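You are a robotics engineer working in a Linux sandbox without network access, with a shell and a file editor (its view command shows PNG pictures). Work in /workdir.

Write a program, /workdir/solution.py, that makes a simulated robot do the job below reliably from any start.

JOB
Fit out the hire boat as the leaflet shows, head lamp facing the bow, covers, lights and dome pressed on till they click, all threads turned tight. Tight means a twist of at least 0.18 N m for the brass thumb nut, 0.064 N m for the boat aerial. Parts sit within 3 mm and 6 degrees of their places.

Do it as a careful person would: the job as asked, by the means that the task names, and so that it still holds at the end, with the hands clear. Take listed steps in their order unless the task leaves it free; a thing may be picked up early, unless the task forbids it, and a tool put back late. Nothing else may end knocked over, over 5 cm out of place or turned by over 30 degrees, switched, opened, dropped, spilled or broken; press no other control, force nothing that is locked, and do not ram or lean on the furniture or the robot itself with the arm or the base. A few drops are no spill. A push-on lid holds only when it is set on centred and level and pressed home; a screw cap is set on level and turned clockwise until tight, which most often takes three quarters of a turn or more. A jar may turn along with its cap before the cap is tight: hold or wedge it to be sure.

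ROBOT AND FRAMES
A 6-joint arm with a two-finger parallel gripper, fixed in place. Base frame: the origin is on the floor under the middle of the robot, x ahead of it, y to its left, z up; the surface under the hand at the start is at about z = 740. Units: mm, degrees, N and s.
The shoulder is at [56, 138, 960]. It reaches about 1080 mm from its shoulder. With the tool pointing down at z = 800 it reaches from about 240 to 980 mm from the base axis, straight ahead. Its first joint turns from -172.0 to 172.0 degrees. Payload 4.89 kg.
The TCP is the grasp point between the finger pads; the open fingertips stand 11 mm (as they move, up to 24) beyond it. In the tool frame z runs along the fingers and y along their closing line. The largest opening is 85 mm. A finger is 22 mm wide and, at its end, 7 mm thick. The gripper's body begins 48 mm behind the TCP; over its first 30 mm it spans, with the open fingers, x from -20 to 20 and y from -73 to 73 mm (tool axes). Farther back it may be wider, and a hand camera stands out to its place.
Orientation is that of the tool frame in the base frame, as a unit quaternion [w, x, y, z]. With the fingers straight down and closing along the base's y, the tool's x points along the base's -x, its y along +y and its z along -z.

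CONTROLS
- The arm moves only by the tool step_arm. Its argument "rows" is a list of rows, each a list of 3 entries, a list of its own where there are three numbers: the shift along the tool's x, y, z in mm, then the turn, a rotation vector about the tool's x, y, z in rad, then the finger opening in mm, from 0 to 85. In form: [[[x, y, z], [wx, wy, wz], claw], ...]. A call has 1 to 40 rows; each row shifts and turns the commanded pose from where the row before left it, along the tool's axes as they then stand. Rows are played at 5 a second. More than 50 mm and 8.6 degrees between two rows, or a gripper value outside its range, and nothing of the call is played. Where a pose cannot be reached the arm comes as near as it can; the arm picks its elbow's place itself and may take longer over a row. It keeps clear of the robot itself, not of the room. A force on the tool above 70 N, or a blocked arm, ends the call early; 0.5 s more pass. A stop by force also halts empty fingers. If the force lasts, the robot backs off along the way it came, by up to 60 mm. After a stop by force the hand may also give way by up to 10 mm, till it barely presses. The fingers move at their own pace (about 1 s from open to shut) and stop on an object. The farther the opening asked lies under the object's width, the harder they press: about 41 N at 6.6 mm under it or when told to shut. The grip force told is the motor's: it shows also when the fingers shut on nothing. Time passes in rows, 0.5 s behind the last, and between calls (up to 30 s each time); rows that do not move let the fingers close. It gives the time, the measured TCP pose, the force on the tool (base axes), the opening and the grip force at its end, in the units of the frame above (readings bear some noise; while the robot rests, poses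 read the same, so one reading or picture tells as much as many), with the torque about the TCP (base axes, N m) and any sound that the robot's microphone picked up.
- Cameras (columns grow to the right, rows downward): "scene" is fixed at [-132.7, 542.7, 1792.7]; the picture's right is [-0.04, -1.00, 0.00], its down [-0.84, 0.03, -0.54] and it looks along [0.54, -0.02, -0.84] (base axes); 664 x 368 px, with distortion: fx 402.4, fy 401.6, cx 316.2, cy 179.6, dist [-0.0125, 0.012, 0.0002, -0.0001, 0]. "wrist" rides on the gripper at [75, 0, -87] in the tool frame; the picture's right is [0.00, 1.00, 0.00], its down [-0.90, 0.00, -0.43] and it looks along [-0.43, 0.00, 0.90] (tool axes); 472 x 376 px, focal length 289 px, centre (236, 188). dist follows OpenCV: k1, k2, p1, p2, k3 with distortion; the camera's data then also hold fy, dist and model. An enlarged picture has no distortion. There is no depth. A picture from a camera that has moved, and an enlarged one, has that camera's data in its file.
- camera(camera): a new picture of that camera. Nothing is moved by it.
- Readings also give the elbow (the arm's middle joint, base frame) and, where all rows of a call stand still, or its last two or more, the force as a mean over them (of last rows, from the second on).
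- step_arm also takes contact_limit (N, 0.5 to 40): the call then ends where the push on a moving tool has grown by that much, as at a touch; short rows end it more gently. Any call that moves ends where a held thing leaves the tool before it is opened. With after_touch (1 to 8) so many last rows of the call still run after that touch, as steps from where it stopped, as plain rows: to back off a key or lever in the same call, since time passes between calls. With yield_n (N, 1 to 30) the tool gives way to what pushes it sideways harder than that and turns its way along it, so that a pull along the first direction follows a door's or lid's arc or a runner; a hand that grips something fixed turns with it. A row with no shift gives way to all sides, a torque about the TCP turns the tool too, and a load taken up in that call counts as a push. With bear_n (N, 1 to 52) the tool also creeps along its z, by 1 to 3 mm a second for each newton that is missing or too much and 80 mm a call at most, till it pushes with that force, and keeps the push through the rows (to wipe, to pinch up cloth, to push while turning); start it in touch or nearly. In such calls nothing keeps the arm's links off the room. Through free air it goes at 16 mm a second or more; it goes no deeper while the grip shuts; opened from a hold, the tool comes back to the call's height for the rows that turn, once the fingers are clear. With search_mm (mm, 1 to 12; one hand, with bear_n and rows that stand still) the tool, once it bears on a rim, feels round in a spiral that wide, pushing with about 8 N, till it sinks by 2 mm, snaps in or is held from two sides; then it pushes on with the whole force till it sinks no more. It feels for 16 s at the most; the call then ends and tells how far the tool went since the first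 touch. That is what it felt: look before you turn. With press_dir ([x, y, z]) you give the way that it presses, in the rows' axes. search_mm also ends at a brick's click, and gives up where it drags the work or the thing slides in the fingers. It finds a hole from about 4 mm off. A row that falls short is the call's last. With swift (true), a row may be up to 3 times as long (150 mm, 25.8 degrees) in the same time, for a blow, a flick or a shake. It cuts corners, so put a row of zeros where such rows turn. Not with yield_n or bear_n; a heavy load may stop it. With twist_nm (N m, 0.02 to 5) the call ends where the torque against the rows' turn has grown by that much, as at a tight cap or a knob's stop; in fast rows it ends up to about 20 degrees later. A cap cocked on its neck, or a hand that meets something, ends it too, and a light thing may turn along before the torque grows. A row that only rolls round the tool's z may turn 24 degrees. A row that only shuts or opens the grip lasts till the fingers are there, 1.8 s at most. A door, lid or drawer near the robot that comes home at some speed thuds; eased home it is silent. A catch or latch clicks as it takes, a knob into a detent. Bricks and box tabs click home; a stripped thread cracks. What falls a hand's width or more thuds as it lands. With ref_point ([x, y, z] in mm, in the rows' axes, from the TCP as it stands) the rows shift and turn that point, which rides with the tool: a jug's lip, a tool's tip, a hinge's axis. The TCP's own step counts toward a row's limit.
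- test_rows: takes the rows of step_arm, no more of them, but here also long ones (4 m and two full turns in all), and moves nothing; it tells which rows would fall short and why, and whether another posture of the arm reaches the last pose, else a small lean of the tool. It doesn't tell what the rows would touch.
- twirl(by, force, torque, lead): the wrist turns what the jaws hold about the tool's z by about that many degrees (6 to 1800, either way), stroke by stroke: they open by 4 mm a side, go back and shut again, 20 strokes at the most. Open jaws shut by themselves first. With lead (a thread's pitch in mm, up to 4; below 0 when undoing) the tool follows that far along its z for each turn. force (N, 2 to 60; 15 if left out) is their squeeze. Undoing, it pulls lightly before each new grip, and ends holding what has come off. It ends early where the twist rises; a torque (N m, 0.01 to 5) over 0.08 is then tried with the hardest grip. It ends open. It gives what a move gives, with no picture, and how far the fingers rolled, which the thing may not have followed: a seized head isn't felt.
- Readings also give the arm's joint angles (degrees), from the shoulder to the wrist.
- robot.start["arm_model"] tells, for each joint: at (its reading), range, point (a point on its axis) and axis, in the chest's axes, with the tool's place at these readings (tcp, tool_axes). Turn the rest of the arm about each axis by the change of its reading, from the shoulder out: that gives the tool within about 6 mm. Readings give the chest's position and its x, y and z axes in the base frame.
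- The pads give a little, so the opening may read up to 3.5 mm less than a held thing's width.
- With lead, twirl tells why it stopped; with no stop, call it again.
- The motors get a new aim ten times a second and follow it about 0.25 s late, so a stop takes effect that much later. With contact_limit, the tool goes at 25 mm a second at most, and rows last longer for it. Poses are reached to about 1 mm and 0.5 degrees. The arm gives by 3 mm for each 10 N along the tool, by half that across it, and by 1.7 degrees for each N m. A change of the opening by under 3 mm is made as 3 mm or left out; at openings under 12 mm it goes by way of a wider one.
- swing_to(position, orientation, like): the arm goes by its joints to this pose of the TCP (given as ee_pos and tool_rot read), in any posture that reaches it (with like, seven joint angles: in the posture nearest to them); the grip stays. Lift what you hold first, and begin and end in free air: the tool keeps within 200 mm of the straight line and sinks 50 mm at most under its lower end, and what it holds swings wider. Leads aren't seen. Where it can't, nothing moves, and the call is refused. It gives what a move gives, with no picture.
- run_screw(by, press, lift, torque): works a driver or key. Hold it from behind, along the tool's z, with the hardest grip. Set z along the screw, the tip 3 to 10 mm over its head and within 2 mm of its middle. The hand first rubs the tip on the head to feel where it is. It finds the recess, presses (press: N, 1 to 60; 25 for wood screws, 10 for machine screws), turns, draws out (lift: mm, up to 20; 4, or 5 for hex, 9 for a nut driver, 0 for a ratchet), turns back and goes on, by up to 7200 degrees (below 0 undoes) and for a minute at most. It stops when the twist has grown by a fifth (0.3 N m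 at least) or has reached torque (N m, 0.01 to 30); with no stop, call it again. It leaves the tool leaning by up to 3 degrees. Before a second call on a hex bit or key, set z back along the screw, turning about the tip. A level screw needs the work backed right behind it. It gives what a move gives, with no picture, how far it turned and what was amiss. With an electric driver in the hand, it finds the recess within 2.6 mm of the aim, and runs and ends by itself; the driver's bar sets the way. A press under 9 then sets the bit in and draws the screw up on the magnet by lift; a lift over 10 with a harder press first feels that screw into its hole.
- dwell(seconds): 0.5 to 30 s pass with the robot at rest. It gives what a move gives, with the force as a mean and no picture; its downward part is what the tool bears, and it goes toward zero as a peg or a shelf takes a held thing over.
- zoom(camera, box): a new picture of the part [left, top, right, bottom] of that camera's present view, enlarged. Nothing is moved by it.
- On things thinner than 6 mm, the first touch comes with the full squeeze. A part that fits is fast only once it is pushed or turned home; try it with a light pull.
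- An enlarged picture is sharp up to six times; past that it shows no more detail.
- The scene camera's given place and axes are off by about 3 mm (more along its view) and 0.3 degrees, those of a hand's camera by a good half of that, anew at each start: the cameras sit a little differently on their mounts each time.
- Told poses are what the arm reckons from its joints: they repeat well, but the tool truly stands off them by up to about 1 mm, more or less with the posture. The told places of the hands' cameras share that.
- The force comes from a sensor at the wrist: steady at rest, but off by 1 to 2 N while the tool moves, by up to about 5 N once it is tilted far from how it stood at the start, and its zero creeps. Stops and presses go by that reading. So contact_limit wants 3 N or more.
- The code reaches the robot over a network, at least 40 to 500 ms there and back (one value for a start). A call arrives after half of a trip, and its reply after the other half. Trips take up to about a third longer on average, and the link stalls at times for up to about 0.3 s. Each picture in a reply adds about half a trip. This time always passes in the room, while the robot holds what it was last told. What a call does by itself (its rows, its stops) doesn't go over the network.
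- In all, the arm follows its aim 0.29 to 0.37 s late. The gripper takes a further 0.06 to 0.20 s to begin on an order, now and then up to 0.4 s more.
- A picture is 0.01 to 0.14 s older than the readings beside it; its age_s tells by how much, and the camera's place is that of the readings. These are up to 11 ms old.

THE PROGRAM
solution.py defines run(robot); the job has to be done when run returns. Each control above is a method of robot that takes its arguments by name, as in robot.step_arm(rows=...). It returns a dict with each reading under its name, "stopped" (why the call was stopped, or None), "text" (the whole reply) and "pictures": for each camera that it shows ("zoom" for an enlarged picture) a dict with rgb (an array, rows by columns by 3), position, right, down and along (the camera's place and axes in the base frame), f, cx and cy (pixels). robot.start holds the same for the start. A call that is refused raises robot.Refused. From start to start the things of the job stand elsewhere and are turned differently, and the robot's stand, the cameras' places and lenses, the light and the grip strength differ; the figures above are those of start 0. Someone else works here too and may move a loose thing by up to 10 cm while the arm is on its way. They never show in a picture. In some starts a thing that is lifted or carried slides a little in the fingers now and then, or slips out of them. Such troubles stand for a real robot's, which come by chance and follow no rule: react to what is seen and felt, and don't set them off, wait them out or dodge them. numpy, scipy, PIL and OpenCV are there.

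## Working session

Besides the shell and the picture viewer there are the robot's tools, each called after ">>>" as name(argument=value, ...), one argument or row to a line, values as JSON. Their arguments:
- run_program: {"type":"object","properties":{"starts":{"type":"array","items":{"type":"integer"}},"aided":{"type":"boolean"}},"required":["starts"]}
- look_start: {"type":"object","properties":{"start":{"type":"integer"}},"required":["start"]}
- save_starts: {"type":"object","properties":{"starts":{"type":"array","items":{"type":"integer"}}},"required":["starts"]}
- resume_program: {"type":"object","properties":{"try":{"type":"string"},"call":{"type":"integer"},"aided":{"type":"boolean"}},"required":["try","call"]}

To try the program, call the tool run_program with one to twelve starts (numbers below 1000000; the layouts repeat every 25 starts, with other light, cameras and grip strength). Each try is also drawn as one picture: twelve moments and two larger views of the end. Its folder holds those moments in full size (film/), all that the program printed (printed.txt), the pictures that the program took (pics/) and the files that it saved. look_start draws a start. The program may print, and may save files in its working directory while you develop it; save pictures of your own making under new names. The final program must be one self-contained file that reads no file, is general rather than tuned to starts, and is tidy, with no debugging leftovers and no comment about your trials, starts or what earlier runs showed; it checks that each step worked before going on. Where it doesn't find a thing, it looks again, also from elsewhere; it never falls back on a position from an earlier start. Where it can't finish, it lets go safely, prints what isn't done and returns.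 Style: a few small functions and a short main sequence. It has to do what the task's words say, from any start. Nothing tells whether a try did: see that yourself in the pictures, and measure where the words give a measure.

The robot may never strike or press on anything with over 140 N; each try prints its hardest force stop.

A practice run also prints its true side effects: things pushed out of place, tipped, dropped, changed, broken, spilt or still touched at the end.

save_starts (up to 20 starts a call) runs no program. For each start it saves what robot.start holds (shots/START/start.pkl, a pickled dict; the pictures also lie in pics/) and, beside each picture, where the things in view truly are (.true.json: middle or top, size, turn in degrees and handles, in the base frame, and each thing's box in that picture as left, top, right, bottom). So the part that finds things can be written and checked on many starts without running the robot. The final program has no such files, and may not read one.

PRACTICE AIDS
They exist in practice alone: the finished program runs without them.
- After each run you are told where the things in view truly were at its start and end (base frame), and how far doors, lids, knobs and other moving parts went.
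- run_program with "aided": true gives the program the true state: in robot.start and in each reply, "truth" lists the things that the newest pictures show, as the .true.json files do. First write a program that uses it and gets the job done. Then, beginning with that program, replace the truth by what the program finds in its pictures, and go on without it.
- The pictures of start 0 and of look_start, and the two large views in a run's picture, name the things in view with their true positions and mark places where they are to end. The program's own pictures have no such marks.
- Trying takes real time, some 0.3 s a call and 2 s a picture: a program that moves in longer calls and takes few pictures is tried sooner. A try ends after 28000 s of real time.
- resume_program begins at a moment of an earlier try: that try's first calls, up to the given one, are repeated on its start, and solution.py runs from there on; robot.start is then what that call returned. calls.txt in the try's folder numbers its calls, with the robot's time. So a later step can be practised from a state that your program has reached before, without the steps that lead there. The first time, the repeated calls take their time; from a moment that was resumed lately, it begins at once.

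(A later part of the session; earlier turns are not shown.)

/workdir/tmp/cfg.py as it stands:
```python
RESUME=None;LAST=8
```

```bash
cd /workdir && cat src/c_hand.py src/d_see.py src/e_arm.py
```

```text
# ---------------------------------------------------------------- the robot's body

DOWN = turn("y", 180)
CAMERA = shift(75.1, 0, -87.9) @ turn("y", -25.47) @ turn("z", 90)
JOINT_RANGE = np.array([(-168, 168), (-90, 108), (10, 145), (-62, 268), (-165, 165), (-173, 173)])
FOREARM = Shape([lathe(0, 7, (58, -58), (58, 58), (42, 392), sides=10),
                 moved(shift(0, 0, 392) @ turn("x", -90), lathe(0, 0, (44, -45), (44, 180), sides=10))], spacing=10)
WRIST = Shape([moved(turn("y", 90), lathe(0, 0, (44, -58), (44, 145), sides=10))], spacing=10)


def fingertip(opening):
    """How far the fingertips stand beyond the TCP."""
    return math.sqrt(57.5 ** 2 - (opening / 2 - 5.5) ** 2) - 33


@functools.lru_cache(None)
def hand(opening):
    """The gripper and its camera in the tool frame, at an opening in whole mm."""
    tip, gap = fingertip(opening), opening / 2
    elbow = 64 + 0.13 * opening
    finger = np.r_[rect(0, gap + 3.7, 22, 7.4, tip), box(0, gap + 7.5, 22, 15, tip - 38, tip - 11)]
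    links = np.r_[rect(0, gap + 9, 24, 18, tip - 38), box(0, gap + 16, 40, 32, tip - 60, tip - 47),
                  box(0, elbow / 2 + 5, 40, elbow - 10, -100, -70)]
    return Shape([finger, finger * (1, -1, 1), links, links * (1, -1, 1), box(0, 0, 40, 84, -105, -48),
                  lathe(0, 0, (40, -300), (40, -100), (28, -75), sides=10), box(-42, 0, 26, 32, -125, -78),
                  np.r_[moved(CAMERA, box(0, 0, 30, 28, -28, -6)), box(38, 0, 2, 20, -122, -108)]], spacing=5)


def arm_frames(q):
    """Poses of forearm, wrist and tool at the joint angles."""
    forearm = shift(60, 0, 960) @ turn("z", q[0]) @ turn("y", q[1]) @ shift(0, 0, 425) @ turn("y", q[2])
    wrist = forearm @ shift(0, 134, 392) @ turn("y", -q[3])
    return forearm, wrist, wrist @ shift(100, 0, 0) @ turn("x", 90 - q[4]) @ DOWN @ shift(0, 0, 242) @ turn("z", q[5])


def joints_for(tool, slack=0):
    """Elbow-up joint angles for a tool pose, or None where it is out of reach."""
    centre = tool[:3, 3] - 242 * tool[:3, 2] - (60, 0, 960)
    if norm(centre[:2]) < 200:
        return None
    base = heading(centre) - math.degrees(math.asin(134 / norm(centre[:2])))
    (x, _, z), axis = moved(turn("z", -base), [centre, tool[:3, 2]])
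    pitch = math.atan2(-axis[0], -axis[2])
    x, z = x - 100 * math.cos(pitch), z + 100 * math.sin(pitch)
    cosine = (x * x + z * z - 425 ** 2 - 392 ** 2) / (2 * 425 * 392)
    if abs(cosine) > 1:
        return None
    elbow = math.acos(cosine)
    shoulder = math.atan2(x, z) - math.atan2(392 * math.sin(elbow), 425 + 392 * cosine)
    q = np.r_[base, np.degrees([shoulder, elbow, shoulder + elbow - pitch, math.acos(np.clip(axis[1], -1, 1))]), 0]
    q[5] = heading(arm_frames(q)[2][:3, :3].T @ tool[:3, 0])
    return q if np.all((q > JOINT_RANGE[:, 0] - slack) & (q < JOINT_RANGE[:, 1] + slack)) else None
# ---------------------------------------------------------------- pictures

HALO = np.array([step for step in itertools.product((-0.5, 0, 0.5), repeat=3) if any(step)])


class View:
    """One picture, the camera's pose, and the bodies on the robot that may hide things in it."""

    def __init__(self, picture, correction=np.eye(4), screens=()):
        axes = np.array([picture[k] for k in ("right", "down", "along")]).T
        self.told = pose(Rotation.from_matrix(axes).as_matrix(), picture["position"])
        self.tool, self.camera = self.told @ inv(CAMERA), self.told @ correction
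        self.eye = self.camera[:3, 3]
        self.focal, self.centre = picture["f"], np.array([picture["cx"], picture["cy"]]) - 0.5
        self.rgb = np.asarray(picture["rgb"], np.float32)
        self.size = np.array(self.rgb.shape[1::-1])
        self.smooth = cv2.GaussianBlur(np.sqrt(self.rgb + 10) * 20, (0, 0), 0.9)
        self.screens, self.colours = [(shape, self.tool @ T) for shape, T in screens], {}

    def tints(self):
        """Each pixel's values as COLOURS bounds them, with the cast taken out by the bench's wood."""
        red, green, blue = np.log(cv2.GaussianBlur(self.rgb, (0, 0), 0.6) + 8).transpose(2, 0, 1)
        tints = np.dstack([red - green, blue - green, np.maximum(np.maximum(red, green), blue)])
        wood = within(tints[::4, ::4].reshape(-1, 3), (0.09, -0.48, 4.3), (0.35, -0.16, 9))
        if len(wood) > 500:
            tints[..., :2] -= np.median(wood[:, :2], 0) - np.float32((0.2, -0.3))
        return tints

    def colour(self, name):
        """For each pixel, how well it has that colour (0 to 1)."""
        if name not in self.colours:
            low, high = np.float32(COLOURS[name])
            margin = np.minimum(self.tints - low, high - self.tints) / np.float32((0.06, 0.08, 0.4))
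            self.colours[name] = np.clip(margin.min(2) + 0.5, 0, 1)
        return self.colours[name]

    def lines(self):
        """For eight directions, how clear an edge runs that way at each pixel (0 to 1)."""
        dx, dy = (cv2.Sobel(self.smooth, cv2.CV_32F, *order, scale=0.25) for order in ((1, 0), (0, 1)))
        xx, yy, xy = (dx * dx).sum(2), (dy * dy).sum(2), (dx * dy).sum(2)
        return [np.clip(((yy - xx) * math.cos(a) - 2 * xy * math.sin(a)) / (xx + yy + 200), 0, 1) ** 2
                for a in np.arange(8) * math.pi / 4]

    def index(self, pixels):
        """Row and column of the picture's nearest pixel, for each of them."""
        return tuple(np.clip(pixels[..., k] + 0.5, 0, self.size[k] - 1).astype(int) for k in (1, 0))

    def project(self, points):
        local = (np.asarray(points, float) - self.eye) @ self.camera[:3, :3]
        return local[..., :2] / np.maximum(local[..., 2:], 1) * self.focal + self.centre

    def on_plane(self, pixels, z):
        pixels = np.asarray(pixels, float)
        rays = np.concatenate([(pixels - self.centre) / self.focal, np.ones_like(pixels[..., :1])], -1) @ self.camera[:3, :3].T
        return self.eye + rays * (z - self.eye[2]) / np.minimum(rays[..., 2:], -1e-3)

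    def shows(self, points, others):
        """Which of the points lie in the picture with nothing known in front of them."""
        pixels = self.project(points)
        seen = ((pixels > 3) & (pixels < self.size - 4)).all(1)
        for shape, T in [*self.screens, *others]:
            if seen.any():
                back = inv(T)
                seen[seen] = ~shape.blocks(moved(back, points[seen]), moved(back, self.eye), 0.7)
        return seen

    def edges(self, shape, T, others, most=500):
        """The shape's visible edge points, their pixels, the normals there and the mm per pixel."""
        points, tangents = shape.edges_seen(moved(inv(T), self.eye))
        seen = np.flatnonzero(self.shows(moved(T, points), others))
        seen = seen[::len(seen) // most + 1]
        points, tangents = points[seen], tangents[seen]
        pixels = self.project(moved(T, points))
        along = self.project(moved(T, points + 0.1 * tangents)) - pixels
        normals = along[:, ::-1] * (-1, 1) / (norm(along, axis=1)[:, None] + 1e-9)
        return points, pixels, normals, (moved(T, points) - self.eye) @ self.camera[:3, 2] / self.focal

    def steps(self, pixels, normals, reach):
        """Offsets along the normals, and how clear a step in colour lies at each (0 to 1)."""
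        offsets = np.arange(-math.ceil(reach) - 1.5, math.ceil(reach) + 1.6, 0.5)
        grid = (pixels[:, None] + normals[:, None] * offsets[:, None]).astype(np.float32)
        profile = cv2.remap(self.smooth, grid[..., 0], grid[..., 1], cv2.INTER_CUBIC, borderMode=cv2.BORDER_REPLICATE)
        slope = ((profile[:, 4:] - profile[:, :-4]) ** 2).sum(2)
        peaks = slope[:, 1:-1] * ((slope[:, 1:-1] >= slope[:, 2:]) & (slope[:, 1:-1] > slope[:, :-2]))
        return offsets[3:-3], peaks / (peaks + 120)


def fit(shape, views, place, spread, reaches, others=()):
    """The parameters x with which place(x, view) lays the shape's edges on the pictures' edges.

    spread gives each parameter's uncertainty beforehand, reaches the search widths in mm.
    """
    x, prior = np.zeros(len(spread)), np.diag(1 / np.square(spread))
    for reach in reaches:
        found = []
        for view in views:
            points, pixels, normals, scale = view.edges(shape, place(x, view), others)
            if len(points) >= 8:
                slopes = [((view.project(moved(place(x + d, view), points)) - pixels) * normals).sum(1) / 0.01
                          for d in np.eye(len(x)) * 0.01]
                span = np.clip(reach / np.median(scale), 2.5, 45)
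                found.append((np.array(slopes).T, span, *view.steps(pixels, normals, span)))
        step = np.zeros(len(x))
        for share in (0.55, 0.4, 0.3, 0.22) if found else ():
            stiffness, pull = prior.copy(), -prior @ x
            for slopes, span, offsets, strength in found:
                width = max(span * share, 0.7)
                votes = strength * np.exp(-0.5 * ((offsets - (slopes @ step)[:, None]) / width) ** 2)
                weight = min(1, 80 / len(votes)) / width ** 2 / (votes.sum(1) + 0.3)
                stiffness += slopes.T @ (slopes * (weight * votes.sum(1))[:, None])
                pull += slopes.T @ (weight * (votes @ offsets))
            step = np.linalg.solve(stiffness, pull)
        x += step
    return x


def support(shape, T, view, others=()):
    """The share of the shape's visible edges that the picture bears out."""
    _, pixels, normals, scale = view.edges(shape, T, others)
    if len(pixels) < 8:
        return 0.0
    offsets, strength = view.steps(pixels, normals, max(1.2, 0.6 / np.median(scale)) + 0.5)
    return (strength * (abs(offsets) <= np.maximum(1.2, 0.6 / scale)[:, None])).max(1).mean()


def spill(kind, T, view):
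    """How much of the thing's main colour lies in a band just outside its outline (0 to 1)."""
    covered = np.zeros(view.size[::-1], np.uint8)
    for solid in kind.bulk.solids:
        cv2.fillConvexPoly(covered, cv2.convexHull(view.project(moved(T, solid.corners)).round().astype(np.int32)), 1)
    width = max(2, round(max(1.5, kind.shape.radius / 40) * view.focal / norm(moved(T, kind.shape.middle) - view.eye)))
    near, far = (cv2.dilate(covered, np.ones((2 * n + 1,) * 2)) for n in (width // 2, 2 * width))
    return cv2.mean(view.colour(kind.colour), far - near)[0]


def likeness(kind, T, views, others=()):
    """How well the pictures show such a thing at that pose (0 to 1), and the best share of it in view."""
    points, normals = moved(T, kind.skin), kind.normals @ T[:3, :3].T
    total = weights = best = 0
    for view in views:
        rays = view.eye - points
        facing = np.maximum((rays * normals).sum(1) / norm(rays, axis=1), 0) ** 2
        seen = view.shows(points, others) * facing
        share = seen.sum() / facing.sum()
        if share > 0.15:
            pixels = view.index(view.project(points))
            agreement = sum((view.colour(name)[pixels] * seen)[kind.paint == name].sum() for name in set(kind.paint))
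            total += share ** 2 * support(kind.shape, T, view, others) * agreement / seen.sum() * (1 - spill(kind, T, view))
            weights, best = weights + share ** 2, max(best, share)
    return total / max(weights, 0.3), best


def uncovered(view, z, others):
    """The pixels in which nothing known hides the plane at height z."""
    pixels = np.stack(np.meshgrid(*(np.arange(1.5, n, 4) for n in view.size)), -1)
    seen = view.shows(view.on_plane(pixels.reshape(-1, 2), z), others).reshape(pixels.shape[:2])
    return cv2.resize(seen.astype(np.float32), view.size, interpolation=cv2.INTER_NEAREST)


def hint(kind, T, spots, view, free, lines):
    """For the thing at pose T moved to each of the spots, how well edges, colours and surround agree."""
    def sample(points):
        pixels = view.project(spots[:, None] + points)
        return pixels, view.index(pixels), free[view.index(pixels)] * ((pixels > 0) & (pixels < view.size)).all(2)

    def mean(values, seen):
        return (values * seen).mean(1) / (0.7 * seen.mean(1) + 0.3)
    rim, tangents = kind.shape.edges_seen(moved(inv(T), (0, 0, 5000)))
    pixels, index, seen = sample(moved(T, rim[::len(rim) // 40 + 1]))
    way = tangents[::len(rim) // 40 + 1] @ T[:3, :3].T @ view.camera[:3, :3]
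    way = way[:, :2] - (pixels - view.centre) / view.focal * way[:, 2:]
    edges = mean(lines[(np.round(np.arctan2(way[..., 1], way[..., 0]) * 8 / np.pi).astype(int) % 8, *index)], seen)
    upper = np.flatnonzero((kind.paint != "any") & ((kind.normals @ T[2, :3] > 0.3) | (kind.paint == kind.colour)))
    upper = upper[::len(upper) // 30 + 1]
    _, index, seen = sample(moved(T, kind.skin[upper]))
    colours = mean(sum(view.colour(name)[index] * (kind.paint[upper] == name) for name in set(kind.paint)), seen)
    halo = moved(T, kind.shape.middle + (kind.shape.high - kind.shape.low + 20) * HALO)
    _, index, seen = sample(halo[abs(halo[:, 2] - moved(T, kind.shape.middle)[2]) < 1])
    return edges * colours * np.minimum(3 - 3 * mean(view.colour(kind.colour)[index], seen), 1)


def guesses(kind, rest, view, area, size, free, count):
    """Poses in the area (a frame on the plane it rests on) that colours and edges hint at, best first."""
    width, length = sorted(np.ptp(moved(rest, kind.shape.corners)[:, :2], axis=0))
    step = max(2.5, length / 40)
    spots = moved(area, np.stack(np.meshgrid(*(np.arange(-n / 2, n / 2, step) for n in size), [0]), -1).reshape(-1, 3))
    pixel = (view.on_plane(view.centre, area[2, 3]) - view.eye) @ view.camera[:3, 2] / view.focal
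    nearby = cv2.blur(view.colour(kind.colour) * free, (max(3, round(width / pixel)),) * 2)
    pixels = view.project(spots + moved(rest, kind.skin[kind.paint == kind.colour].mean(0)))
    spots = spots[((pixels > 0) & (pixels < view.size)).all(1) & (nearby[view.index(pixels)] > 0.14)]
    if not len(spots):
        return []
    lines = np.array([cv2.dilate(line, np.ones((max(2, round(step / pixel)),) * 2)) for line in view.lines])
    yaws = np.arange(0, max(kind.period if rest[2, 2] > 0.9 else 360, 1), math.degrees(2.4 * step / length))
    scores = np.array([hint(kind, turn("z", yaw) @ rest, spots, view, free, lines) for yaw in yaws])
    best, found = scores.max(0), []
    while len(found) < count and best.max() > 0.06:
        k = best.argmax()
        found.append(shift(*spots[k]) @ turn("z", yaws[scores[:, k].argmax()]) @ rest)
        best[norm(spots - spots[k], axis=1) < max(15, 0.5 * width)] = 0
    return found


def settle(kind, T, views, others=(), reaches=(8, 5, 3)):
    """The pose, slid and turned on the plane that the thing rests on, that fits the pictures best."""
    centre = moved(T, kind.shape.middle)
    round_ = kind.period == 0 and abs(T[2, 2]) > 0.9

    def place(x, _=None):
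        return shift(x[0], x[1], 0) @ about(centre, turn("z", 0 if round_ else x[2])) @ T
    return place(fit(kind.shape, views, place, (20, 20, 30), reaches, others))


def match(kind, T, views, others):
    """The likeness and pose of the thing settled near T, or turned end for end where that differs."""
    centre, reach = moved(T, kind.shape.middle), max(5, kind.shape.radius / 10)
    ways = (0, 180) if kind.period == 360 or abs(T[2, 2]) < 0.9 else (0,)
    poses = [settle(kind, about(centre, turn("z", way)) @ T, views, others, reach * np.array((1.3, 1, 0.7, 0.4)))
             for way in ways]
    return max(((likeness(kind, T, views, others)[0], T) for T in poses), key=lambda match: match[0])
# ---------------------------------------------------------------- moving

class Trouble(Exception):
    """A step did not work out; it may be tried again."""


class Arm:
    """The robot's calls, with its latest readings."""

    def __init__(self, robot):
        self.robot, self.opening, self.correction = robot, 85, np.eye(4)
        self.held = self.in_hand = self.held_width = None
        self.note(robot.start)

    def note(self, reply):
        self.tool = pose(Rotation.from_quat(reply["tool_rot"], scalar_first=True).as_matrix(), reply["ee_pos"])
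        self.joints = np.delete(reply["joint angles"], 2)
        self.width, self.force, self.reply = reply["gripper_width"], np.array(reply["contact_force"]), reply
        self.moving = True
        return reply

    def load(self):
        return [(self.held.shape, self.in_hand)] if self.held else []

    def follow(self, poses, pace=48, **options):
        """Go through the poses, by pace mm a row at the most; returns why the arm was stopped, or None."""
        rows, last = [], self.tool
        for target in poses:
            d = between(last, target)
            count = max(1, math.ceil(max(norm(d[:3]) / pace, norm(d[3:]) / 8.4)))
            for k in range(count):
                step = between(nudge(d * k / count), nudge(d * (k + 1) / count))
                rows.append([step[:3].tolist(), np.radians(step[3:]).tolist(), float(self.opening)])
            last = target
        for k in range(0, len(rows), 40):
            if self.note(self.robot.step_arm(rows=rows[k:k + 40], **options))["stopped"]:
                return self.reply["stopped"]
        return None

    def grip(self, opening):
        self.opening = float(np.clip(opening, 0, 85))
        self.follow([self.tool] * 2)

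    def rest(self):
        if self.moving:
            self.note(self.robot.dwell(seconds=0.5))
        self.moving = False

    def look(self, at=None, size=0):
        """A wrist picture, enlarged around a ball of that radius at that point if one is given."""
        self.rest()
        screens = [(hand(round(self.width)), np.eye(4))]
        if at is not None:
            lens = self.robot.start["pictures"]["wrist"]
            full = np.array(np.shape(lens["rgb"])[1::-1])
            local = moved(inv(self.tool @ CAMERA @ self.correction), at)
            half = full / 2 * np.clip(size * lens["f"] / max(local[2], 1) / (full.min() / 2), 1 / 6, 1)
            if half[0] < 0.4 * full[0]:
                centre = np.clip(local[:2] / local[2] * lens["f"] + (lens["cx"], lens["cy"]), half, full - half)
                reply = self.robot.zoom(camera="wrist", box=np.r_[centre - half, centre + half].round().astype(int).tolist())
                return View(reply["pictures"]["zoom"], self.correction, screens)
        return View(self.robot.camera(camera="wrist")["pictures"]["wrist"], self.correction, screens)


def clearance(world, q, opening, load=(), ignore=()):
    """How far arm, hand and load stay from the bench and all known things at the joint angles."""
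    forearm, wrist, tool = arm_frames(q)
    bodies = [(hand(round(opening)), tool), (WRIST, wrist), (FOREARM, forearm)]
    nearest = min(moved(T, shape.corners)[:, 2].min() for shape, T in bodies) - BENCH
    bodies += [(shape, tool @ T) for shape, T in load]
    return min([nearest, FAR] + [gap(*body, *thing) for body in bodies for thing in world.bodies(ignore)])


def joint_path(stops):
    """Joint angles from stop to stop, each a row's length or less from the one before."""
    path = []
    for a, b in zip(stops, stops[1:]):
        tools = [arm_frames(a + (b - a) * s)[2] for s in np.linspace(0, 1, 9)]
        steps = [between(A, B) for A, B in zip(tools, tools[1:])]
        count = math.ceil(8 * max(max(norm(d[:3]) / 45, norm(d[3:]) / 8) for d in steps) - 0.01)
        path += [a + (b - a) * (k + 1) / count for k in range(count)]
    return path


def raised(q, bodies, height):
    """Joint angles with the bodies on the tool lifted above the height, drawn in as far as reach needs."""
    tool = arm_frames(q)[2]
    rise = height - min(moved(tool @ T, shape.corners)[:, 2].min() for shape, T in bodies)
    if rise <= 0:
        return q
    inward = np.array([60, 0]) - tool[:2, 3]
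    options = (joints_for(shift(*inward * share, rise) @ tool, 3) for share in np.arange(0, 0.5, 0.02))
    return next((option for option in options if option is not None), q)


def route(arm, world, goal):
    """Joint angles of a free way to the goal that passes over the things on the bench, or None."""
    start, load = arm.joints, arm.load()
    bodies = [(hand(round(arm.width)), np.eye(4)), *load]
    needed = min(12, *(clearance(world, q, arm.width, load) - 2 for q in (start, goal)))
    near = norm(arm_frames(goal)[2][:3, 3] - arm.tool[:3, 3]) < 70
    for height in (0,) * bool(near) + (185, 260, 340):
        path = joint_path([start, *(raised(q, bodies, BENCH + height) for q in (start, goal)), goal])
        checks = path + [(a + b) / 2 for a, b in zip([start] + path, path)]
        if all(clearance(world, q, arm.width, load) > needed for q in checks):
            return path
    return None


def travel(arm, world, tool):
    goal = joints_for(tool, 2)
    path = None if goal is None else route(arm, world, goal)
    if path is None:
        raise Trouble("no free way")
    if arm.follow([arm_frames(q)[2] for q in path]):
        raise Trouble("stopped on the way")


def go_look(arm, world, target, distance, lean=0, ignore=()):
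    """Bring the camera to see the target from about that distance and lean from the vertical."""
    options = []
    for tilt, bearing, scale in itertools.product((0, 12, 24, 36, 48), range(0, 360, 20), (1, 0.8)):
        camera = shift(*target) @ turn("z", bearing) @ turn("x", 180 + tilt) @ shift(0, 0, -distance * scale) @ turn("x", -8)
        tool = camera @ inv(CAMERA)
        q = joints_for(tool)
        if q is not None:
            options.append((abs(tilt - lean) + 0.06 * abs(q - arm.joints).max() + 60 * (1 - scale), q, tool, camera[:3, 3]))
    for _, q, tool, eye in sorted(options, key=lambda option: option[0]):
        hidden = any(shape.blocks(moved(inv(T), [target]), moved(inv(T), eye))[0] for shape, T in world.bodies(ignore))
        if not hidden and tool[2, 3] > BENCH + 190 and clearance(world, q, arm.width, arm.load()) > 20 and route(arm, world, q):
            return travel(arm, world, tool)
    raise Trouble("no place to look from")
```

```bash
cd /workdir && cat src/f_world.py src/g_plan.py
```

```text
# ---------------------------------------------------------------- finding things

STAND = Shape([lathe(60, 0, (120, 700), (120, 1000), sides=12)], spacing=12)
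WALL = Shape([box(0, 30, 1600, 60, 0, 700)], spacing=30)
TOPPLED = [turn("y", 90), turn("y", -90), turn("x", 90), turn("x", 180)]


class Thing:
    """A part: loose at a pose (None while that isn't known), or mounted at a seat in the hull's frame."""

    def __init__(self, kind):
        self.kind, self.shape = kind, kind.bulk
        self.pose = self.seat = self.last_seen = None

    def lose(self):
        if self.pose is not None:
            self.pose, self.last_seen = None, self.pose[:3, 3]


class World:
    """Where everything on the bench is believed to be."""

    def __init__(self):
        self.hull = self.card = self.area = None
        self.things, self.ground = [Thing(step.kind) for step in STEPS], []

    def loose(self):
        return [thing for thing in self.things if thing.pose is not None]

    def missing(self, held=None):
        return [thing for thing in self.things if thing.pose is None and thing.seat is None and thing is not held]

    def bodies(self, ignore=()):
        bodies = [(STAND, np.eye(4))]
        if self.hull is not None and BOAT not in ignore:
            bodies.append((HULL, self.hull))
        if self.card is not None and CARD not in ignore:
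            behind = moved(inv(self.area) @ self.card, (0, 215, 0))[1]
            bodies += [(LEAFLET, self.card), (WALL, self.area @ shift(0, behind, 0))]
        return bodies + [(thing.shape, thing.pose if thing.seat is None else self.hull @ thing.seat) for thing in self.things
                         if thing not in ignore and (thing.pose is not None or thing.seat is not None)]


def level(T, z):
    return shift(*T[:2, 3], z) @ turn("z", heading(T[:, 0]))


def best_match(kind, views, area, size, others, least):
    """The pose of a large thing that one of the pictures shows clearly, or None."""
    matches = [match(kind, T, [view], others) for view in views
               for T in guesses(kind, np.eye(4), view, area, size, uncovered(view, area[2, 3] + 1, others), 4)]
    return max([(least, None), *matches], key=lambda match: match[0])[1]


def overviews(arm):
    """Pictures of the whole bench: from the scene camera, then from both with the arm swung about at its height."""
    start = arm.joints
    for swing in (0, -30, 30, -60, 60):
        arm.follow([arm_frames(q)[2] for q in joint_path([arm.joints, start + (swing, 0, 0, 0, 0, 0)])])
        yield [arm.look(), View(arm.robot.camera(camera="scene")["pictures"]["scene"])]


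def find_boat(arm, world):
    """Find the hull and the leaflet; the bench's frame has x along the hull and y away from the robot."""
    for views in overviews(arm):
        if world.hull is None:
            world.hull = best_match(BOAT, views[::-1], shift(0, 0, BENCH + DECK), (2200, 2200), (), 0.45)
        if world.hull is not None:
            world.area = level(world.hull, BENCH) @ turn("z", 180 * (world.hull[:2, 1] @ world.hull[:2, 3] < 0))
            world.card = best_match(CARD, views, world.area, (1400, 900), world.bodies(), 0.33)
        if world.card is not None:
            return
    raise Trouble("the hull or the leaflet can't be seen")


def calibrate(arm, world):
    """Learn how the hand's camera sits, from the hull seen under three rolls of the wrist."""
    above = shift(*world.hull[:3, 3] + (0, 0, 185)) @ turn("z", heading(world.hull[:, 3])) @ DOWN
    q, views = joints_for(above), []
    if q is None:
        raise Trouble("the hull is out of reach")
    for q[5] in (-120, 0, 120):
        travel(arm, world, arm_frames(q)[2])
        views.append(arm.look())
    hull = settle(BOAT, world.hull, views, (), (25, 15, 10))
    x = fit(HULL_TOP, views, lambda x, view: view.camera @ inv(nudge(x[6:])) @ inv(view.camera) @ hull @ nudge(x[:6]),
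            (10, 10, 1, 0.2, 0.2, 3, 2, 2, 2, 0.3, 0.3, 0.3), (8, 5, 3, 2))
    world.hull, arm.correction = hull @ nudge(x[:6]), nudge(x[6:])


def spot(world, views, held=None, toppled=False):
    """Give poses to those of the missing things that the pictures show."""
    missing, others, matches = world.missing(held), world.bodies(), []
    planes = [(world.area, (1440, 800))] + [(level(world.hull, BENCH + DECK), (450, 210))] * toppled
    for view, (area, size) in itertools.product(views, planes):
        free = uncovered(view, area[2, 3] + 2, others)
        for kind, count in collections.Counter(thing.kind for thing in missing).items():
            for rotation in [np.eye(4), *TOPPLED] if toppled else [kind.rest]:
                for T in guesses(kind, kind.resting(rotation), view, area, size, free, count + 2):
                    score, T = match(kind, T, [view], others)
                    if score > 0.25:
                        matches.append((*match(kind, T, views, others), kind))
    for _, T, kind in sorted(matches, key=lambda match: -match[0]):
        thing, others = next((thing for thing in world.missing(held) if thing.kind is kind), None), world.bodies()
        if thing and min(gap(kind.shape, T, *body) for body in others) > -3 and likeness(kind, T, views, others)[0] > 0.33:
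            thing.pose = T
            world.ground.append(moved(T, kind.shape.corners)[:, :2])
    if 0 < len(world.missing(held)) < len(missing):
        spot(world, views, held, toppled)


def review(world, view, held=None):
    """Follow the things in the picture that have been moved."""
    for thing in world.loose():
        score, share = likeness(thing.kind, thing.pose, [view], world.bodies([thing]))
        if share > 0.6 and score < 0.2:
            thing.lose()
    if world.missing(held):
        spot(world, [view], held)


def look_at(arm, world, target, distance, lean=0):
    """A picture of that place, or none where the camera can't get to see it."""
    try:
        go_look(arm, world, target, distance, lean)
    except Trouble:
        return []
    return [arm.look()]


def survey(arm, world):
    places = ((0, 190), (400, 130), (400, -130), (0, -190), (-400, -130), (-400, 130))
    views = [view for u, v in places for view in look_at(arm, world, moved(world.area, (u, v, 10)), 480)]
    world.card = settle(CARD, world.card, views, world.bodies([CARD]), (25, 15, 8, 4))
    spot(world, views)


def search(arm, world):
    """Look for the missing things: where they were last seen, then all over the bench."""
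    places = [(thing.last_seen, distance, lean) for distance, lean in ((400, 0), (320, 30))
              for thing in world.missing() if thing.last_seen is not None]
    places += [(moved(world.area, (u, v, 10)), 400, 0) for v, sign in ((-190, 1), (190, -1), (0, 1))
               for u in np.linspace(-520, 520, 5) * sign if u or v]
    for place in places:
        for view in look_at(arm, world, *place) if world.missing() else ():
            review(world, view)
            if any(thing.last_seen is not None for thing in world.missing()):
                spot(world, [view], toppled=True)
# ---------------------------------------------------------------- choosing grips

STAND_OFF = 100
MOST_LEAN = 62

# tool is the hand's pose in the thing's frame once the pads lie flat on it, entry its pose before they close.
Grip = collections.namedtuple("Grip", "cost tool entry width tilt")


@functools.lru_cache(None)
def grips(kind):
    """The ways to hold such a thing."""
    found = []
    for rank, (point, width, side) in enumerate(kind.holds):
        for bearing, tilt, depth in itertools.product(range(side, 360, 180 if kind.period else 15),
                                                      range(-135, 136, 15), (13, 10, 7, 4, 0)):
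            tool = shift(*point) @ turn("z", bearing) @ turn("y", tilt) @ DOWN @ shift(0, 0, depth - fingertip(width))
            found.append(Grip(13 - depth + 2 * rank, tool, tool, width, abs(tilt)))
    return found


def skewed(thing, grip):
    """That grip with the hand turned off square, so that the thing has to give way as the fingers close."""
    pads, upright = shift(0, 0, fingertip(grip.width) - 6), thing.pose[2, 2] > 0.9
    tool = thing.pose @ grip.tool
    limit = 0 if upright and not thing.kind.period else 90 if thing.shape.radius < 25 else 30
    turns = [(yaw, about(moved(tool @ pads, (0, 0, 0)), turn("z", yaw)) @ tool) for yaw in range(-limit, limit + 1, 15)]
    turns += [(2 * roll, tool @ pads @ turn("x", roll) @ inv(pads)) for roll in (-21, -14, -7, 7, 14, 21)]
    return [grip._replace(cost=grip.cost + abs(angle) / 2, entry=inv(thing.pose) @ T) for angle, T in turns]


def span(kind, grip):
    """The opening at which the pads first touch the thing."""
    if grip.width < 5 or np.allclose(grip.entry, grip.tool):
        return grip.width + 0.4 * norm(between(grip.tool, grip.entry)[3:])
    points = moved(inv(grip.entry), np.r_[kind.shape.sparse, kind.skin])
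    return 2 * abs(within(points, (-13, -60, -60), (13, 60, fingertip(grip.width) + 2))[:, 1]).max(initial=grip.width / 2)


def crowding(world, tools, opening, load=(), ignore=()):
    """A cost that grows as the robot comes near things at these tool poses, endless where it can't be there."""
    nearest = FAR
    for tool in tools:
        q = joints_for(tool)
        nearest = -FAR if q is None else min(nearest, clearance(world, q, opening, load, ignore))
        if nearest < 1.5:
            return math.inf
    return max(0, 5 - nearest) ** 2 + max(0, 10 - nearest) / 5


def cheapest(options, extra):
    """Of (cost, option) pairs the one that costs least with its extra cost added."""
    best = math.inf, None
    for cost, option in sorted(options, key=lambda pair: pair[0]):
        if cost + 2 > best[0]:
            break
        cost += extra(option)
        if cost < best[0]:
            best = cost, option
    return best


def lean(tool):
    return math.degrees(math.acos(np.clip(-tool[2, 2], -1, 1)))


def slant(tool):
    """The cost of holding the hand at that lean."""
    return lean(tool) / 3 + lean(tool) ** 2 / 100


def square(tool):
    """Whether the fingers come from above and close along a level line."""
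    return lean(tool) < MOST_LEAN and abs(tool[2, 1]) < 0.15


def backed(tool, *distances):
    return [tool @ shift(0, 0, -distance) for distance in distances]


def lifted(tool, *heights):
    return [shift(0, 0, height) @ tool for height in heights]


def released(width):
    return min(85, max(width + 8, 14))


def placing(world, thing, in_hand, width, targets, hover):
    """The cost and the best of the (cost, pose) targets for setting down a thing that is held so."""
    def extra(target):
        tool = target @ inv(in_hand)
        cost = crowding(world, backed(tool, 0, 20, 50, 80), released(width), ignore=[thing])
        if cost < math.inf:
            cost = max(cost, crowding(world, [tool], width, ignore=[thing]),
                       crowding(world, lifted(tool, hover), width, [(thing.shape, in_hand)], [thing]))
        return cost
    options = []
    for cost, target in targets:
        q = joints_for(target @ inv(in_hand)) if lean(target @ inv(in_hand)) < MOST_LEAN else None
        if q is not None:
            options.append((cost + slant(target @ inv(in_hand)) / 2 + abs(q[5]) / 60, target))
    return cheapest(options, extra)


def opening_for(world, thing, grip):
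    """The cost and the opening with which the hand can come in for that grip."""
    tool = thing.pose @ grip.entry
    closed = crowding(world, lifted(tool, 0, 20), grip.width, ignore=[thing])
    options = [(cost, min(85, max(14, span(thing.kind, grip) + play)))
               for cost, play in ((0, 20), (2, 12), (4, 7)) if closed < math.inf]
    return cheapest(options, lambda opening: max(closed, crowding(world, backed(tool, 0, 20, 50, STAND_OFF), opening)))


def choose_grip(arm, world, thing, choices, targets, hover):
    """The best of the grips by which the thing can be taken and set down at one of the targets, or None."""
    options, placings = [], {}
    for grip in choices:
        q = joints_for(thing.pose @ grip.entry)
        if q is not None:
            options.append((grip.cost + slant(thing.pose @ grip.entry) + abs(q[5] - arm.joints[5]) / 50, grip))

    def extra(grip):
        key = (grip.tool if thing.kind.period else grip.tool[2]).round(1).tobytes()
        cost = opening_for(world, thing, grip)[0] if placings.get(key, 0) < math.inf else math.inf
        if cost < math.inf and key not in placings:
            placings[key] = placing(world, thing, inv(grip.tool), grip.width, targets, hover)[0]
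        return cost + placings.get(key, 0)
    return cheapest(options, extra)[1]


def seats(world, step):
    """The poses in which the step's part may be mounted."""
    return [(0, world.hull @ shift(*step.seat) @ turn("z", yaw)) for yaw in range(0, 360, step.kind.period or 15)]


def handy(world, thing, T):
    """Whether the thing has room at that pose and can be taken again: from above, or slanting to be stood up."""
    if min(gap(thing.shape, T, *body) for body in world.bodies([thing])) < 14:
        return False
    tilt = 0 if T[2, 2] > 0.9 else 45 if T[2, 2] > -0.9 else 135
    choices = [grip for grip in grips(thing.kind) if grip.tilt == tilt and square(T @ grip.tool)]
    return any(crowding(world, backed(T @ grip.tool, 0, 40, STAND_OFF), grip.width + 16, ignore=[thing]) < 4
               for grip in choices[4::5][::len(choices) // 30 + 1])


def parking(world, thing, near, rotation):
    """Handy (cost, pose) targets on the bench, among the places where things are known to have stood."""
    outlines = [moved(T, shape.corners)[:, :2] for shape, T in ((HULL, world.hull), (LEAFLET, world.card))]
    ground = ConvexHull(np.vstack([*outlines, *world.ground])).equations
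    rest, targets = thing.kind.resting(pose(rotation[:3, :3])), []
    places = np.r_[near[:2], BENCH] + np.array([(x, y, 0) for x in range(-600, 601, 30) for y in range(-600, 601, 30)])
    reach = norm(places[:, :2] - (60, 0), axis=1)
    places = places[((places[:, :2] @ ground[:, :2].T + ground[:, 2]).max(1) < -5) & (reach > 330) & (reach < 850)]
    for place in sorted(places, key=lambda place: norm(place - near)):
        if len(targets) < 40 and min(shape.distance(moved(inv(T), [place + (0, 0, 30)])) for shape, T in world.bodies([thing])) >= FAR:
            poses = [(norm(place[:2] - near[:2]) / 30 + abs(yaw) / 60, shift(*place) @ turn("z", yaw) @ rest) for yaw in range(-180, 180, 30)]
            if thing.kind.period == 0 and rest[2, 2] > 0.9:
                targets += poses * handy(world, thing, poses[0][1])
            else:
                targets += [(cost, T) for cost, T in poses if handy(world, thing, T)]
    return targets


def plan(arm, world, step):
    """A part for the step, a grip, and the rotation to park it with (None where it can go straight to its seat)."""
    things = [thing for thing in world.loose() if thing.kind is step.kind]
    for thing in things:
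        choices = [grip for grip in grips(step.kind) if grip.tilt <= (0 if step.twist else 15) and square(thing.pose @ grip.tool)]
        grip = choose_grip(arm, world, thing, choices, seats(world, step), step.entry + 25)
        if grip:
            return thing, grip, None
    for thing in things:
        choices = [grip for grip in grips(step.kind) if square(thing.pose @ grip.tool)]
        righting = [] if thing.pose[2, 2] > 0.9 else [np.eye(4)] if thing.pose[2, 2] > -0.9 else TOPPLED[:2]
        for rotation in [*righting, thing.pose]:
            options = [option for grip in choices for option in skewed(thing, grip)] if rotation is thing.pose else choices
            grip = choose_grip(arm, world, thing, options, parking(world, thing, thing.pose[:3, 3], rotation), 30)
            if grip:
                return thing, grip, rotation
    raise Trouble("there is no way to take it" if things else "it can't be found")
```

```bash
cd /workdir && cat src/h_work.py dbg.py lib.py mk.sh build.sh
```

```text
# ---------------------------------------------------------------- handling

def sighting(arm, kind, T):
    """An enlarged picture of a thing that is expected at that pose."""
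    return arm.look(moved(T, kind.shape.middle), kind.shape.radius * 1.15 + 8)


def confirm(arm, world, thing):
    """Check from here that the thing and its neighbours are where they were seen, and sharpen its pose."""
    missing = world.missing()
    review(world, arm.look())
    if any(other not in missing for other in world.missing()):
        raise Trouble("something has been moved")
    score, thing.pose = match(thing.kind, thing.pose, [sighting(arm, thing.kind, thing.pose)], world.bodies([thing]))
    if score < 0.3:
        thing.lose()
        raise Trouble("it isn't where it was seen")


def pick(arm, world, thing, grip):
    """Take the thing by that grip and lift it."""
    planned, arm.opening = thing.pose, opening_for(world, thing, grip)[1]
    travel(arm, world, *backed(planned @ grip.entry, STAND_OFF))
    confirm(arm, world, thing)
    above, tool, opening = arm.tool, thing.pose @ grip.entry, opening_for(world, thing, grip)[1]
    if opening is None or abs(between(above @ shift(0, 0, STAND_OFF), tool)).max() > 20:
        raise Trouble("it lies otherwise than planned for")
    arm.opening = opening
    clear = min(STAND_OFF, fingertip(opening) + 12 - moved(inv(grip.entry), thing.shape.corners)[:, 2].min())
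    if arm.follow(backed(tool, clear), pace=25) or arm.follow([tool], pace=4, contact_limit=5):
        arm.follow([*backed(arm.tool, clear), above], pace=25)
        raise Trouble("the fingers met something")
    arm.follow([tool])
    arm.grip(0)
    if not grip.width - 4.5 < arm.width < span(thing.kind, grip) + 2:
        arm.grip(opening)
        arm.follow([above], pace=25)
        raise Trouble("the fingers did not close on it")
    arm.held, arm.held_width = thing, min(arm.width, grip.width)
    thing.lose()
    arm.follow([[T for T in lifted(arm.tool, 0, 10, 20, 40, 60) if joints_for(T, 3) is not None][-1]], pace=10)
    gauge(arm, [inv(grip.tool), inv(grip.entry)])


def gauge(arm, likely):
    """Measure in a picture how the thing sits in the fingers, starting from the likely poses."""
    kind, pads, fits = arm.held.kind, shift(0, 0, fingertip(arm.width) - 8), []
    view = sighting(arm, kind, arm.tool @ likely[0])
    for start in likely if arm.width > arm.held_width - 3 else ():
        x = fit(kind.shape, [view], lambda x, _: view.tool @ pads @ nudge(x) @ inv(pads) @ start,
                (4, 0.7, 3, 1, 5, 0.7), (4, 3, 2, 1.5, 1))
        fits.append((support(kind.shape, view.tool @ pads @ nudge(x) @ inv(pads) @ start, view), pads @ nudge(x) @ inv(pads) @ start))
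    score, arm.in_hand = max([(0.3, None), *fits], key=lambda pair: pair[0])
    if arm.in_hand is None:
        arm.held.last_seen, arm.held = np.r_[arm.tool[:2, 3], BENCH], None
        raise Trouble("it slipped out of the fingers")
    return view


def relocate(arm, world):
    """Fit the hull anew to a picture from here, which takes out the arm's own errors."""
    view, hull = arm.look(), level(world.hull, BENCH + DECK)
    others = world.bodies([BOAT]) + [(shape, view.tool @ T) for shape, T in arm.load()]
    x = fit(HULL_TOP, [view], lambda x, _: hull @ nudge(x), (3, 3, 1, 0.2, 0.2, 1), (5, 3, 2, 1.5), others)
    world.hull = hull @ nudge(x)
    if support(HULL_TOP, world.hull, view, others) < 0.4:
        raise Trouble("the hull isn't where it was seen")
    return view


def let_go(arm, width):
    arm.held = None
    arm.grip(released(width))
    arm.follow(backed(arm.tool, 25), pace=10)
    arm.follow(backed(arm.tool, 55))


def park(arm, world, width, rotation):
    """Set the held thing down on the bench, turned like that."""
    thing = arm.held
    target = placing(world, thing, arm.in_hand, width, parking(world, thing, thing.last_seen, rotation), 30)[1]
    if target is None:
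        raise Trouble("there is no place to set it down")
    travel(arm, world, *lifted(target @ inv(arm.in_hand), 30))
    gauge(arm, [arm.in_hand])
    tool = target @ inv(arm.in_hand)
    arm.follow(lifted(tool, 6), pace=10)
    arm.follow(lifted(tool, -4), pace=1, contact_limit=3)
    thing.pose = target
    let_go(arm, width)


def align(arm, world, seat, height):
    """Bring the held part to that height over its seat; returns the tool's pose with the part seated."""
    for _ in range(4):
        gauge(arm, [arm.in_hand])
        relocate(arm, world)
        tool = world.hull @ seat @ inv(arm.in_hand)
        error = between(arm.tool @ arm.in_hand, shift(0, 0, height) @ world.hull @ seat)
        arm.follow(lifted(tool, height), pace=10)
        if norm(error[:2]) < 0.5 and abs(error[2]) < 3 and norm(error[3:]) < 0.7:
            break
    return tool


def insert(arm, step, tool):
    arm.follow(lifted(tool, -12), pace=2, contact_limit=5)
    if step.click:
        arm.follow([arm.tool] * 10, bear_n=45)
    if step.twist:
        for _ in range(3):
            arm.note(arm.robot.twirl(by=720, force=20, torque=step.twist * 1.4, lead=1.0))
            if "twist" in arm.reply["text"] or arm.reply["stopped"]:
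                break


def mount(arm, world, step, width):
    thing = arm.held
    target = placing(world, thing, arm.in_hand, width, seats(world, step), step.entry + 25)[1]
    if target is None:
        return park(arm, world, width, np.eye(4))
    seat = inv(world.hull) @ target
    travel(arm, world, *lifted(target @ inv(arm.in_hand), step.entry + 25))
    insert(arm, step, align(arm, world, seat, step.entry + 6))
    thing.seat = seat
    let_go(arm, width)
    return True


def do_step(arm, world, step):
    for _ in range(4):
        try:
            search(arm, world)
            thing, grip, rotation = plan(arm, world, step)
            pick(arm, world, thing, grip)
            if rotation is not None:
                park(arm, world, grip.width, rotation)
            elif mount(arm, world, step, grip.width):
                return
        except Trouble as trouble:
            print(f"{step.kind.name}: {trouble}")
            if arm.held:
                raise
    raise Trouble("too many tries")


def run(robot):
    arm, world = Arm(robot), World()
    find_boat(arm, world)
    calibrate(arm, world)
    survey(arm, world)
    for step in STEPS:
        do_step(arm, world, step)
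# development only: logging, overlays, checkpoints
import pickle,time,traceback,os
np.set_printoptions(precision=1,suppress=True,linewidth=200)
LOG=open('log.txt','w',buffering=1);N=[0];T0=time.time();CUR={}
def log(*a): print(f'[{N[0]}]',*a,file=LOG)
STD=('clock','ee_pos','tool_rot','contact_force','torque:','gripper_','joint','elbow','chest')
class Spy:
    def __init__(s,r): s.r=r;s.start=r.start;s.Refused=r.Refused
    def __getattr__(s,n):
        def f(**k):
            N[0]+=1;rep=getattr(s.r,n)(**k);CUR['clock']=rep.get('clock')
            if n in('camera','zoom'): return rep
            o={a:b for a,b in k.items() if a!='rows'};ex=[l for l in rep['text'].split('\n') if not l.startswith(STD) and l.strip()]
            if (o and n!='dwell') or ex or rep['stopped']:
                z=f"dz={rep['ee_pos'][2]-CUR['tool'][2,3]:.1f}" if CUR.get('tool') is not None else ''
                log('   ',n,o,z,'F',rep['contact_force'],'M',rep['torque'],'w',rep['gripper_width'],'|',rep['stopped'],'|',' / '.join(ex)[:400])
            return rep
        return f
def overlay(name,v,items):
    im=np.ascontiguousarray(v.rgb[...,::-1]).astype(np.uint8)
    for sh,T,oth in items:
        for a in v.edges(sh,T,oth,700)[1].round().astype(int): im[a[1],a[0]]=(255,255,0)
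    os.makedirs('ov',exist_ok=True);cv2.imwrite(f'ov/{N[0]:04d}_{name}.png',im)
def wrapf(name,after=None,before=None):
    f=globals()[name]
    def g(*a,**k):
        b=before(*a,**k) if before else None
        try: r=f(*a,**k)
        except Trouble as e:
            if name!='do_step': log(' !!',name,e)
            raise
        if after: after(r,b,*a,**k)
        return r
    globals()[name]=g
_look=Arm.look
def look(s,*a,**k): CUR['view']=_look(s,*a,**k);return CUR['view']
Arm.look=look
def a_gauge(r,b,arm,likely):
    v=CUR['view'];k=arm.held.kind
    log('  gauge',between(likely[0],arm.in_hand),f'sup {support(k.shape,v.tool@arm.in_hand,v):.2f} w {arm.width}');overlay('hand',v,[(k.shape,v.tool@arm.in_hand,())])
wrapf('gauge',a_gauge)
def a_rel(r,b,arm,world,*a):
    v=CUR['view'];o=world.bodies([BOAT])+[(s,v.tool@T) for s,T in arm.load()]
    log('  hull',between(b,world.hull),f'sup {support(HULL_TOP,world.hull,v,o):.2f}');overlay('hull',v,[(HULL_TOP,world.hull,o)])
wrapf('relocate',a_rel,lambda arm,world,*a:world.hull)
def a_conf(r,b,arm,world,t):
    v=CUR['view'];log('  confirm',between(b,t.pose),f'like {likeness(t.kind,t.pose,[v],world.bodies([t]))[0]:.2f}');overlay('see',v,[(t.kind.shape,t.pose,())])
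wrapf('confirm',a_conf,lambda arm,world,t:t.pose)
def a_plan(r,b,arm,world,step):
    t,g,rot=r;CUR['tool']=None;log(f'{t.kind.name} at',t.pose[:3,3],'mount' if rot is None else 'haul' if rot is t.pose else 'right',f'tilt {g.tilt} cost {g.cost} skew {norm(between(g.tool,g.entry)[3:]):.0f} clock {CUR.get("clock")} real {time.time()-T0:.0f}')
wrapf('plan',a_plan)
wrapf('insert',None,lambda arm,step,tool,*a:CUR.update(tool=tool))
wrapf('survey',lambda r,b,arm,world:log('survey missing',[t.kind.name for t in world.missing()]))
wrapf('pick');wrapf('travel')
def save(arm,world,step):
    os.makedirs('ck',exist_ok=True);i=STEPS.index(step)
    pickle.dump((arm.correction,arm.opening,world.hull,world.card,world.area,world.ground,[(t.pose,t.seat,t.last_seen) for t in world.things]),open(f'ck/{i}.pkl','wb'));log('== step',i,'begins after call',N[0])
wrapf('do_step',None,save)
_run=run
def run(robot):
    robot=Spy(robot)
    try:
        if RESUME:
            arm,world=Arm(robot),World()
            arm.correction,arm.opening,world.hull,world.card,world.area,world.ground,P=pickle.load(open(f'/workdir/runs/{RESUME[0]}/ck/{RESUME[1]}.pkl','rb'))
            for t,p in zip(world.things,P): t.pose,t.seat,t.last_seen=p
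            N[0]=RESUME[2]
            for step in STEPS[RESUME[1]:LAST]: do_step(arm,world,step)
        else:
            del STEPS_END[:]
            _run(robot)
    except Exception: log(traceback.format_exc()[-1500:]);print('EXC')
    log('end clock',CUR.get('clock'),'real',time.time()-T0)
STEPS_END=[]
_do=do_step
def do_step(arm,world,step):
    if STEPS.index(step)<LAST: return _do(arm,world,step)
# offline access to the sources
import os;os.environ["OMP_NUM_THREADS"]=os.environ["OPENBLAS_NUM_THREADS"]="1"
import glob,pickle,json,time,sys
for _f in ['/workdir/src/head.py']+sorted(glob.glob('/workdir/src/[a-z]_*.py')): exec(compile(open(_f).read(),_f,'exec'))
from mont import mont
np.set_printoptions(precision=2,suppress=True,linewidth=170)
def survey(s): return pickle.load(open(glob.glob(f'/workdir/runs/00[78]_start{s}/views.pkl')[0],'rb'))
def start(s): return pickle.load(open(f'/workdir/shots/{s}/start.pkl','rb'))
def truth(s): return json.load(open(f'/workdir/shots/{s}/pics/000_scene.true.json'))['things']
def loadpic(f):
    d=json.load(open(f[:-4]+'.json'));d={k:(np.array(v) if isinstance(v,list) else v) for k,v in d.items()}
    d['rgb']=cv2.imread(f)[...,::-1].copy();return d
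def bgr(v,sc=1): return cv2.resize(np.ascontiguousarray(v.rgb[...,::-1]).astype(np.uint8),None,fx=sc,fy=sc,interpolation=cv2.INTER_CUBIC)
def draw(im,v,shape,T,sc=1,col=(255,255,0),others=()):
    u=v.edges(shape,T,others,2000)[1]
    for a in ((u+.5)*sc-.5).round().astype(int):
        if 0<=a[0]<im.shape[1] and 0<=a[1]<im.shape[0]: im[a[1],a[0]]=col
    return im
def world_of(s,upto=0):
    w=World();w.hull,w.card,w.area,P=pickle.load(open(f'/workdir/tmp/det{s}.pkl','rb'))
    for i,(t,T) in enumerate(zip(w.things,P)):
        if T is not None: w.ground.append(moved(T,t.shape.corners)[:,:2])
        if i<upto: t.seat=shift(*STEPS[i].seat)
        else: t.pose=T
    return w
def why(w,tool,opening,ignore=()):
    q=joints_for(tool)
    if q is None: return 'reach'
    f,wr,tool=arm_frames(q);names={id(k.bulk):k.name for k in globals().values() if isinstance(k,Kind)};names.update({id(HULL):'hull',id(LEAFLET):'leaflet',id(WALL):'wall',id(STAND):'stand'})
    B=[(f'hand{i}',Shape([so.corners],spacing=5),tool) for i,so in enumerate(hand(round(opening)).solids)]+[('wrist',WRIST,wr),('fore',FOREARM,f)]
    r=[(moved(T,sh.corners)[:,2].min()-BENCH,n,'bench') for n,sh,T in B]+[(gap(sh,T,*b),n,names[id(b[0])]) for n,sh,T in B for b in w.bodies(ignore)]
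    return ' '.join(f'{n}-{m}:{d:.1f}' for d,n,m in sorted(r)[:3])
#!/bin/bash
# mk.sh [last] [try step]: development build
cd /workdir; L=${1:-99}; R=None
if [ -n "$2" ]; then C=$(grep "== step $3 begins" runs/$2/log.txt | sed 's/.*call //'); R="('$2',$3,$C)"; echo "resume $2 call $C"; fi
echo "RESUME=$R;LAST=$L" > tmp/cfg.py; ./build.sh dbg.py tmp/cfg.py
#!/bin/bash
# build.sh extra...: solution.py from the sources plus extra files
cd /workdir; python3 - "$@" <<'P'
import sys,glob
fs=sorted(glob.glob('src/[a-z]_*.py'))+sys.argv[1:]
open('solution.py','w').write(open('src/head.py').read()+'\n\n'.join(open(f).read() for f in fs))
P
python3 -c "import ast;ast.parse(open('/workdir/solution.py').read())"
```

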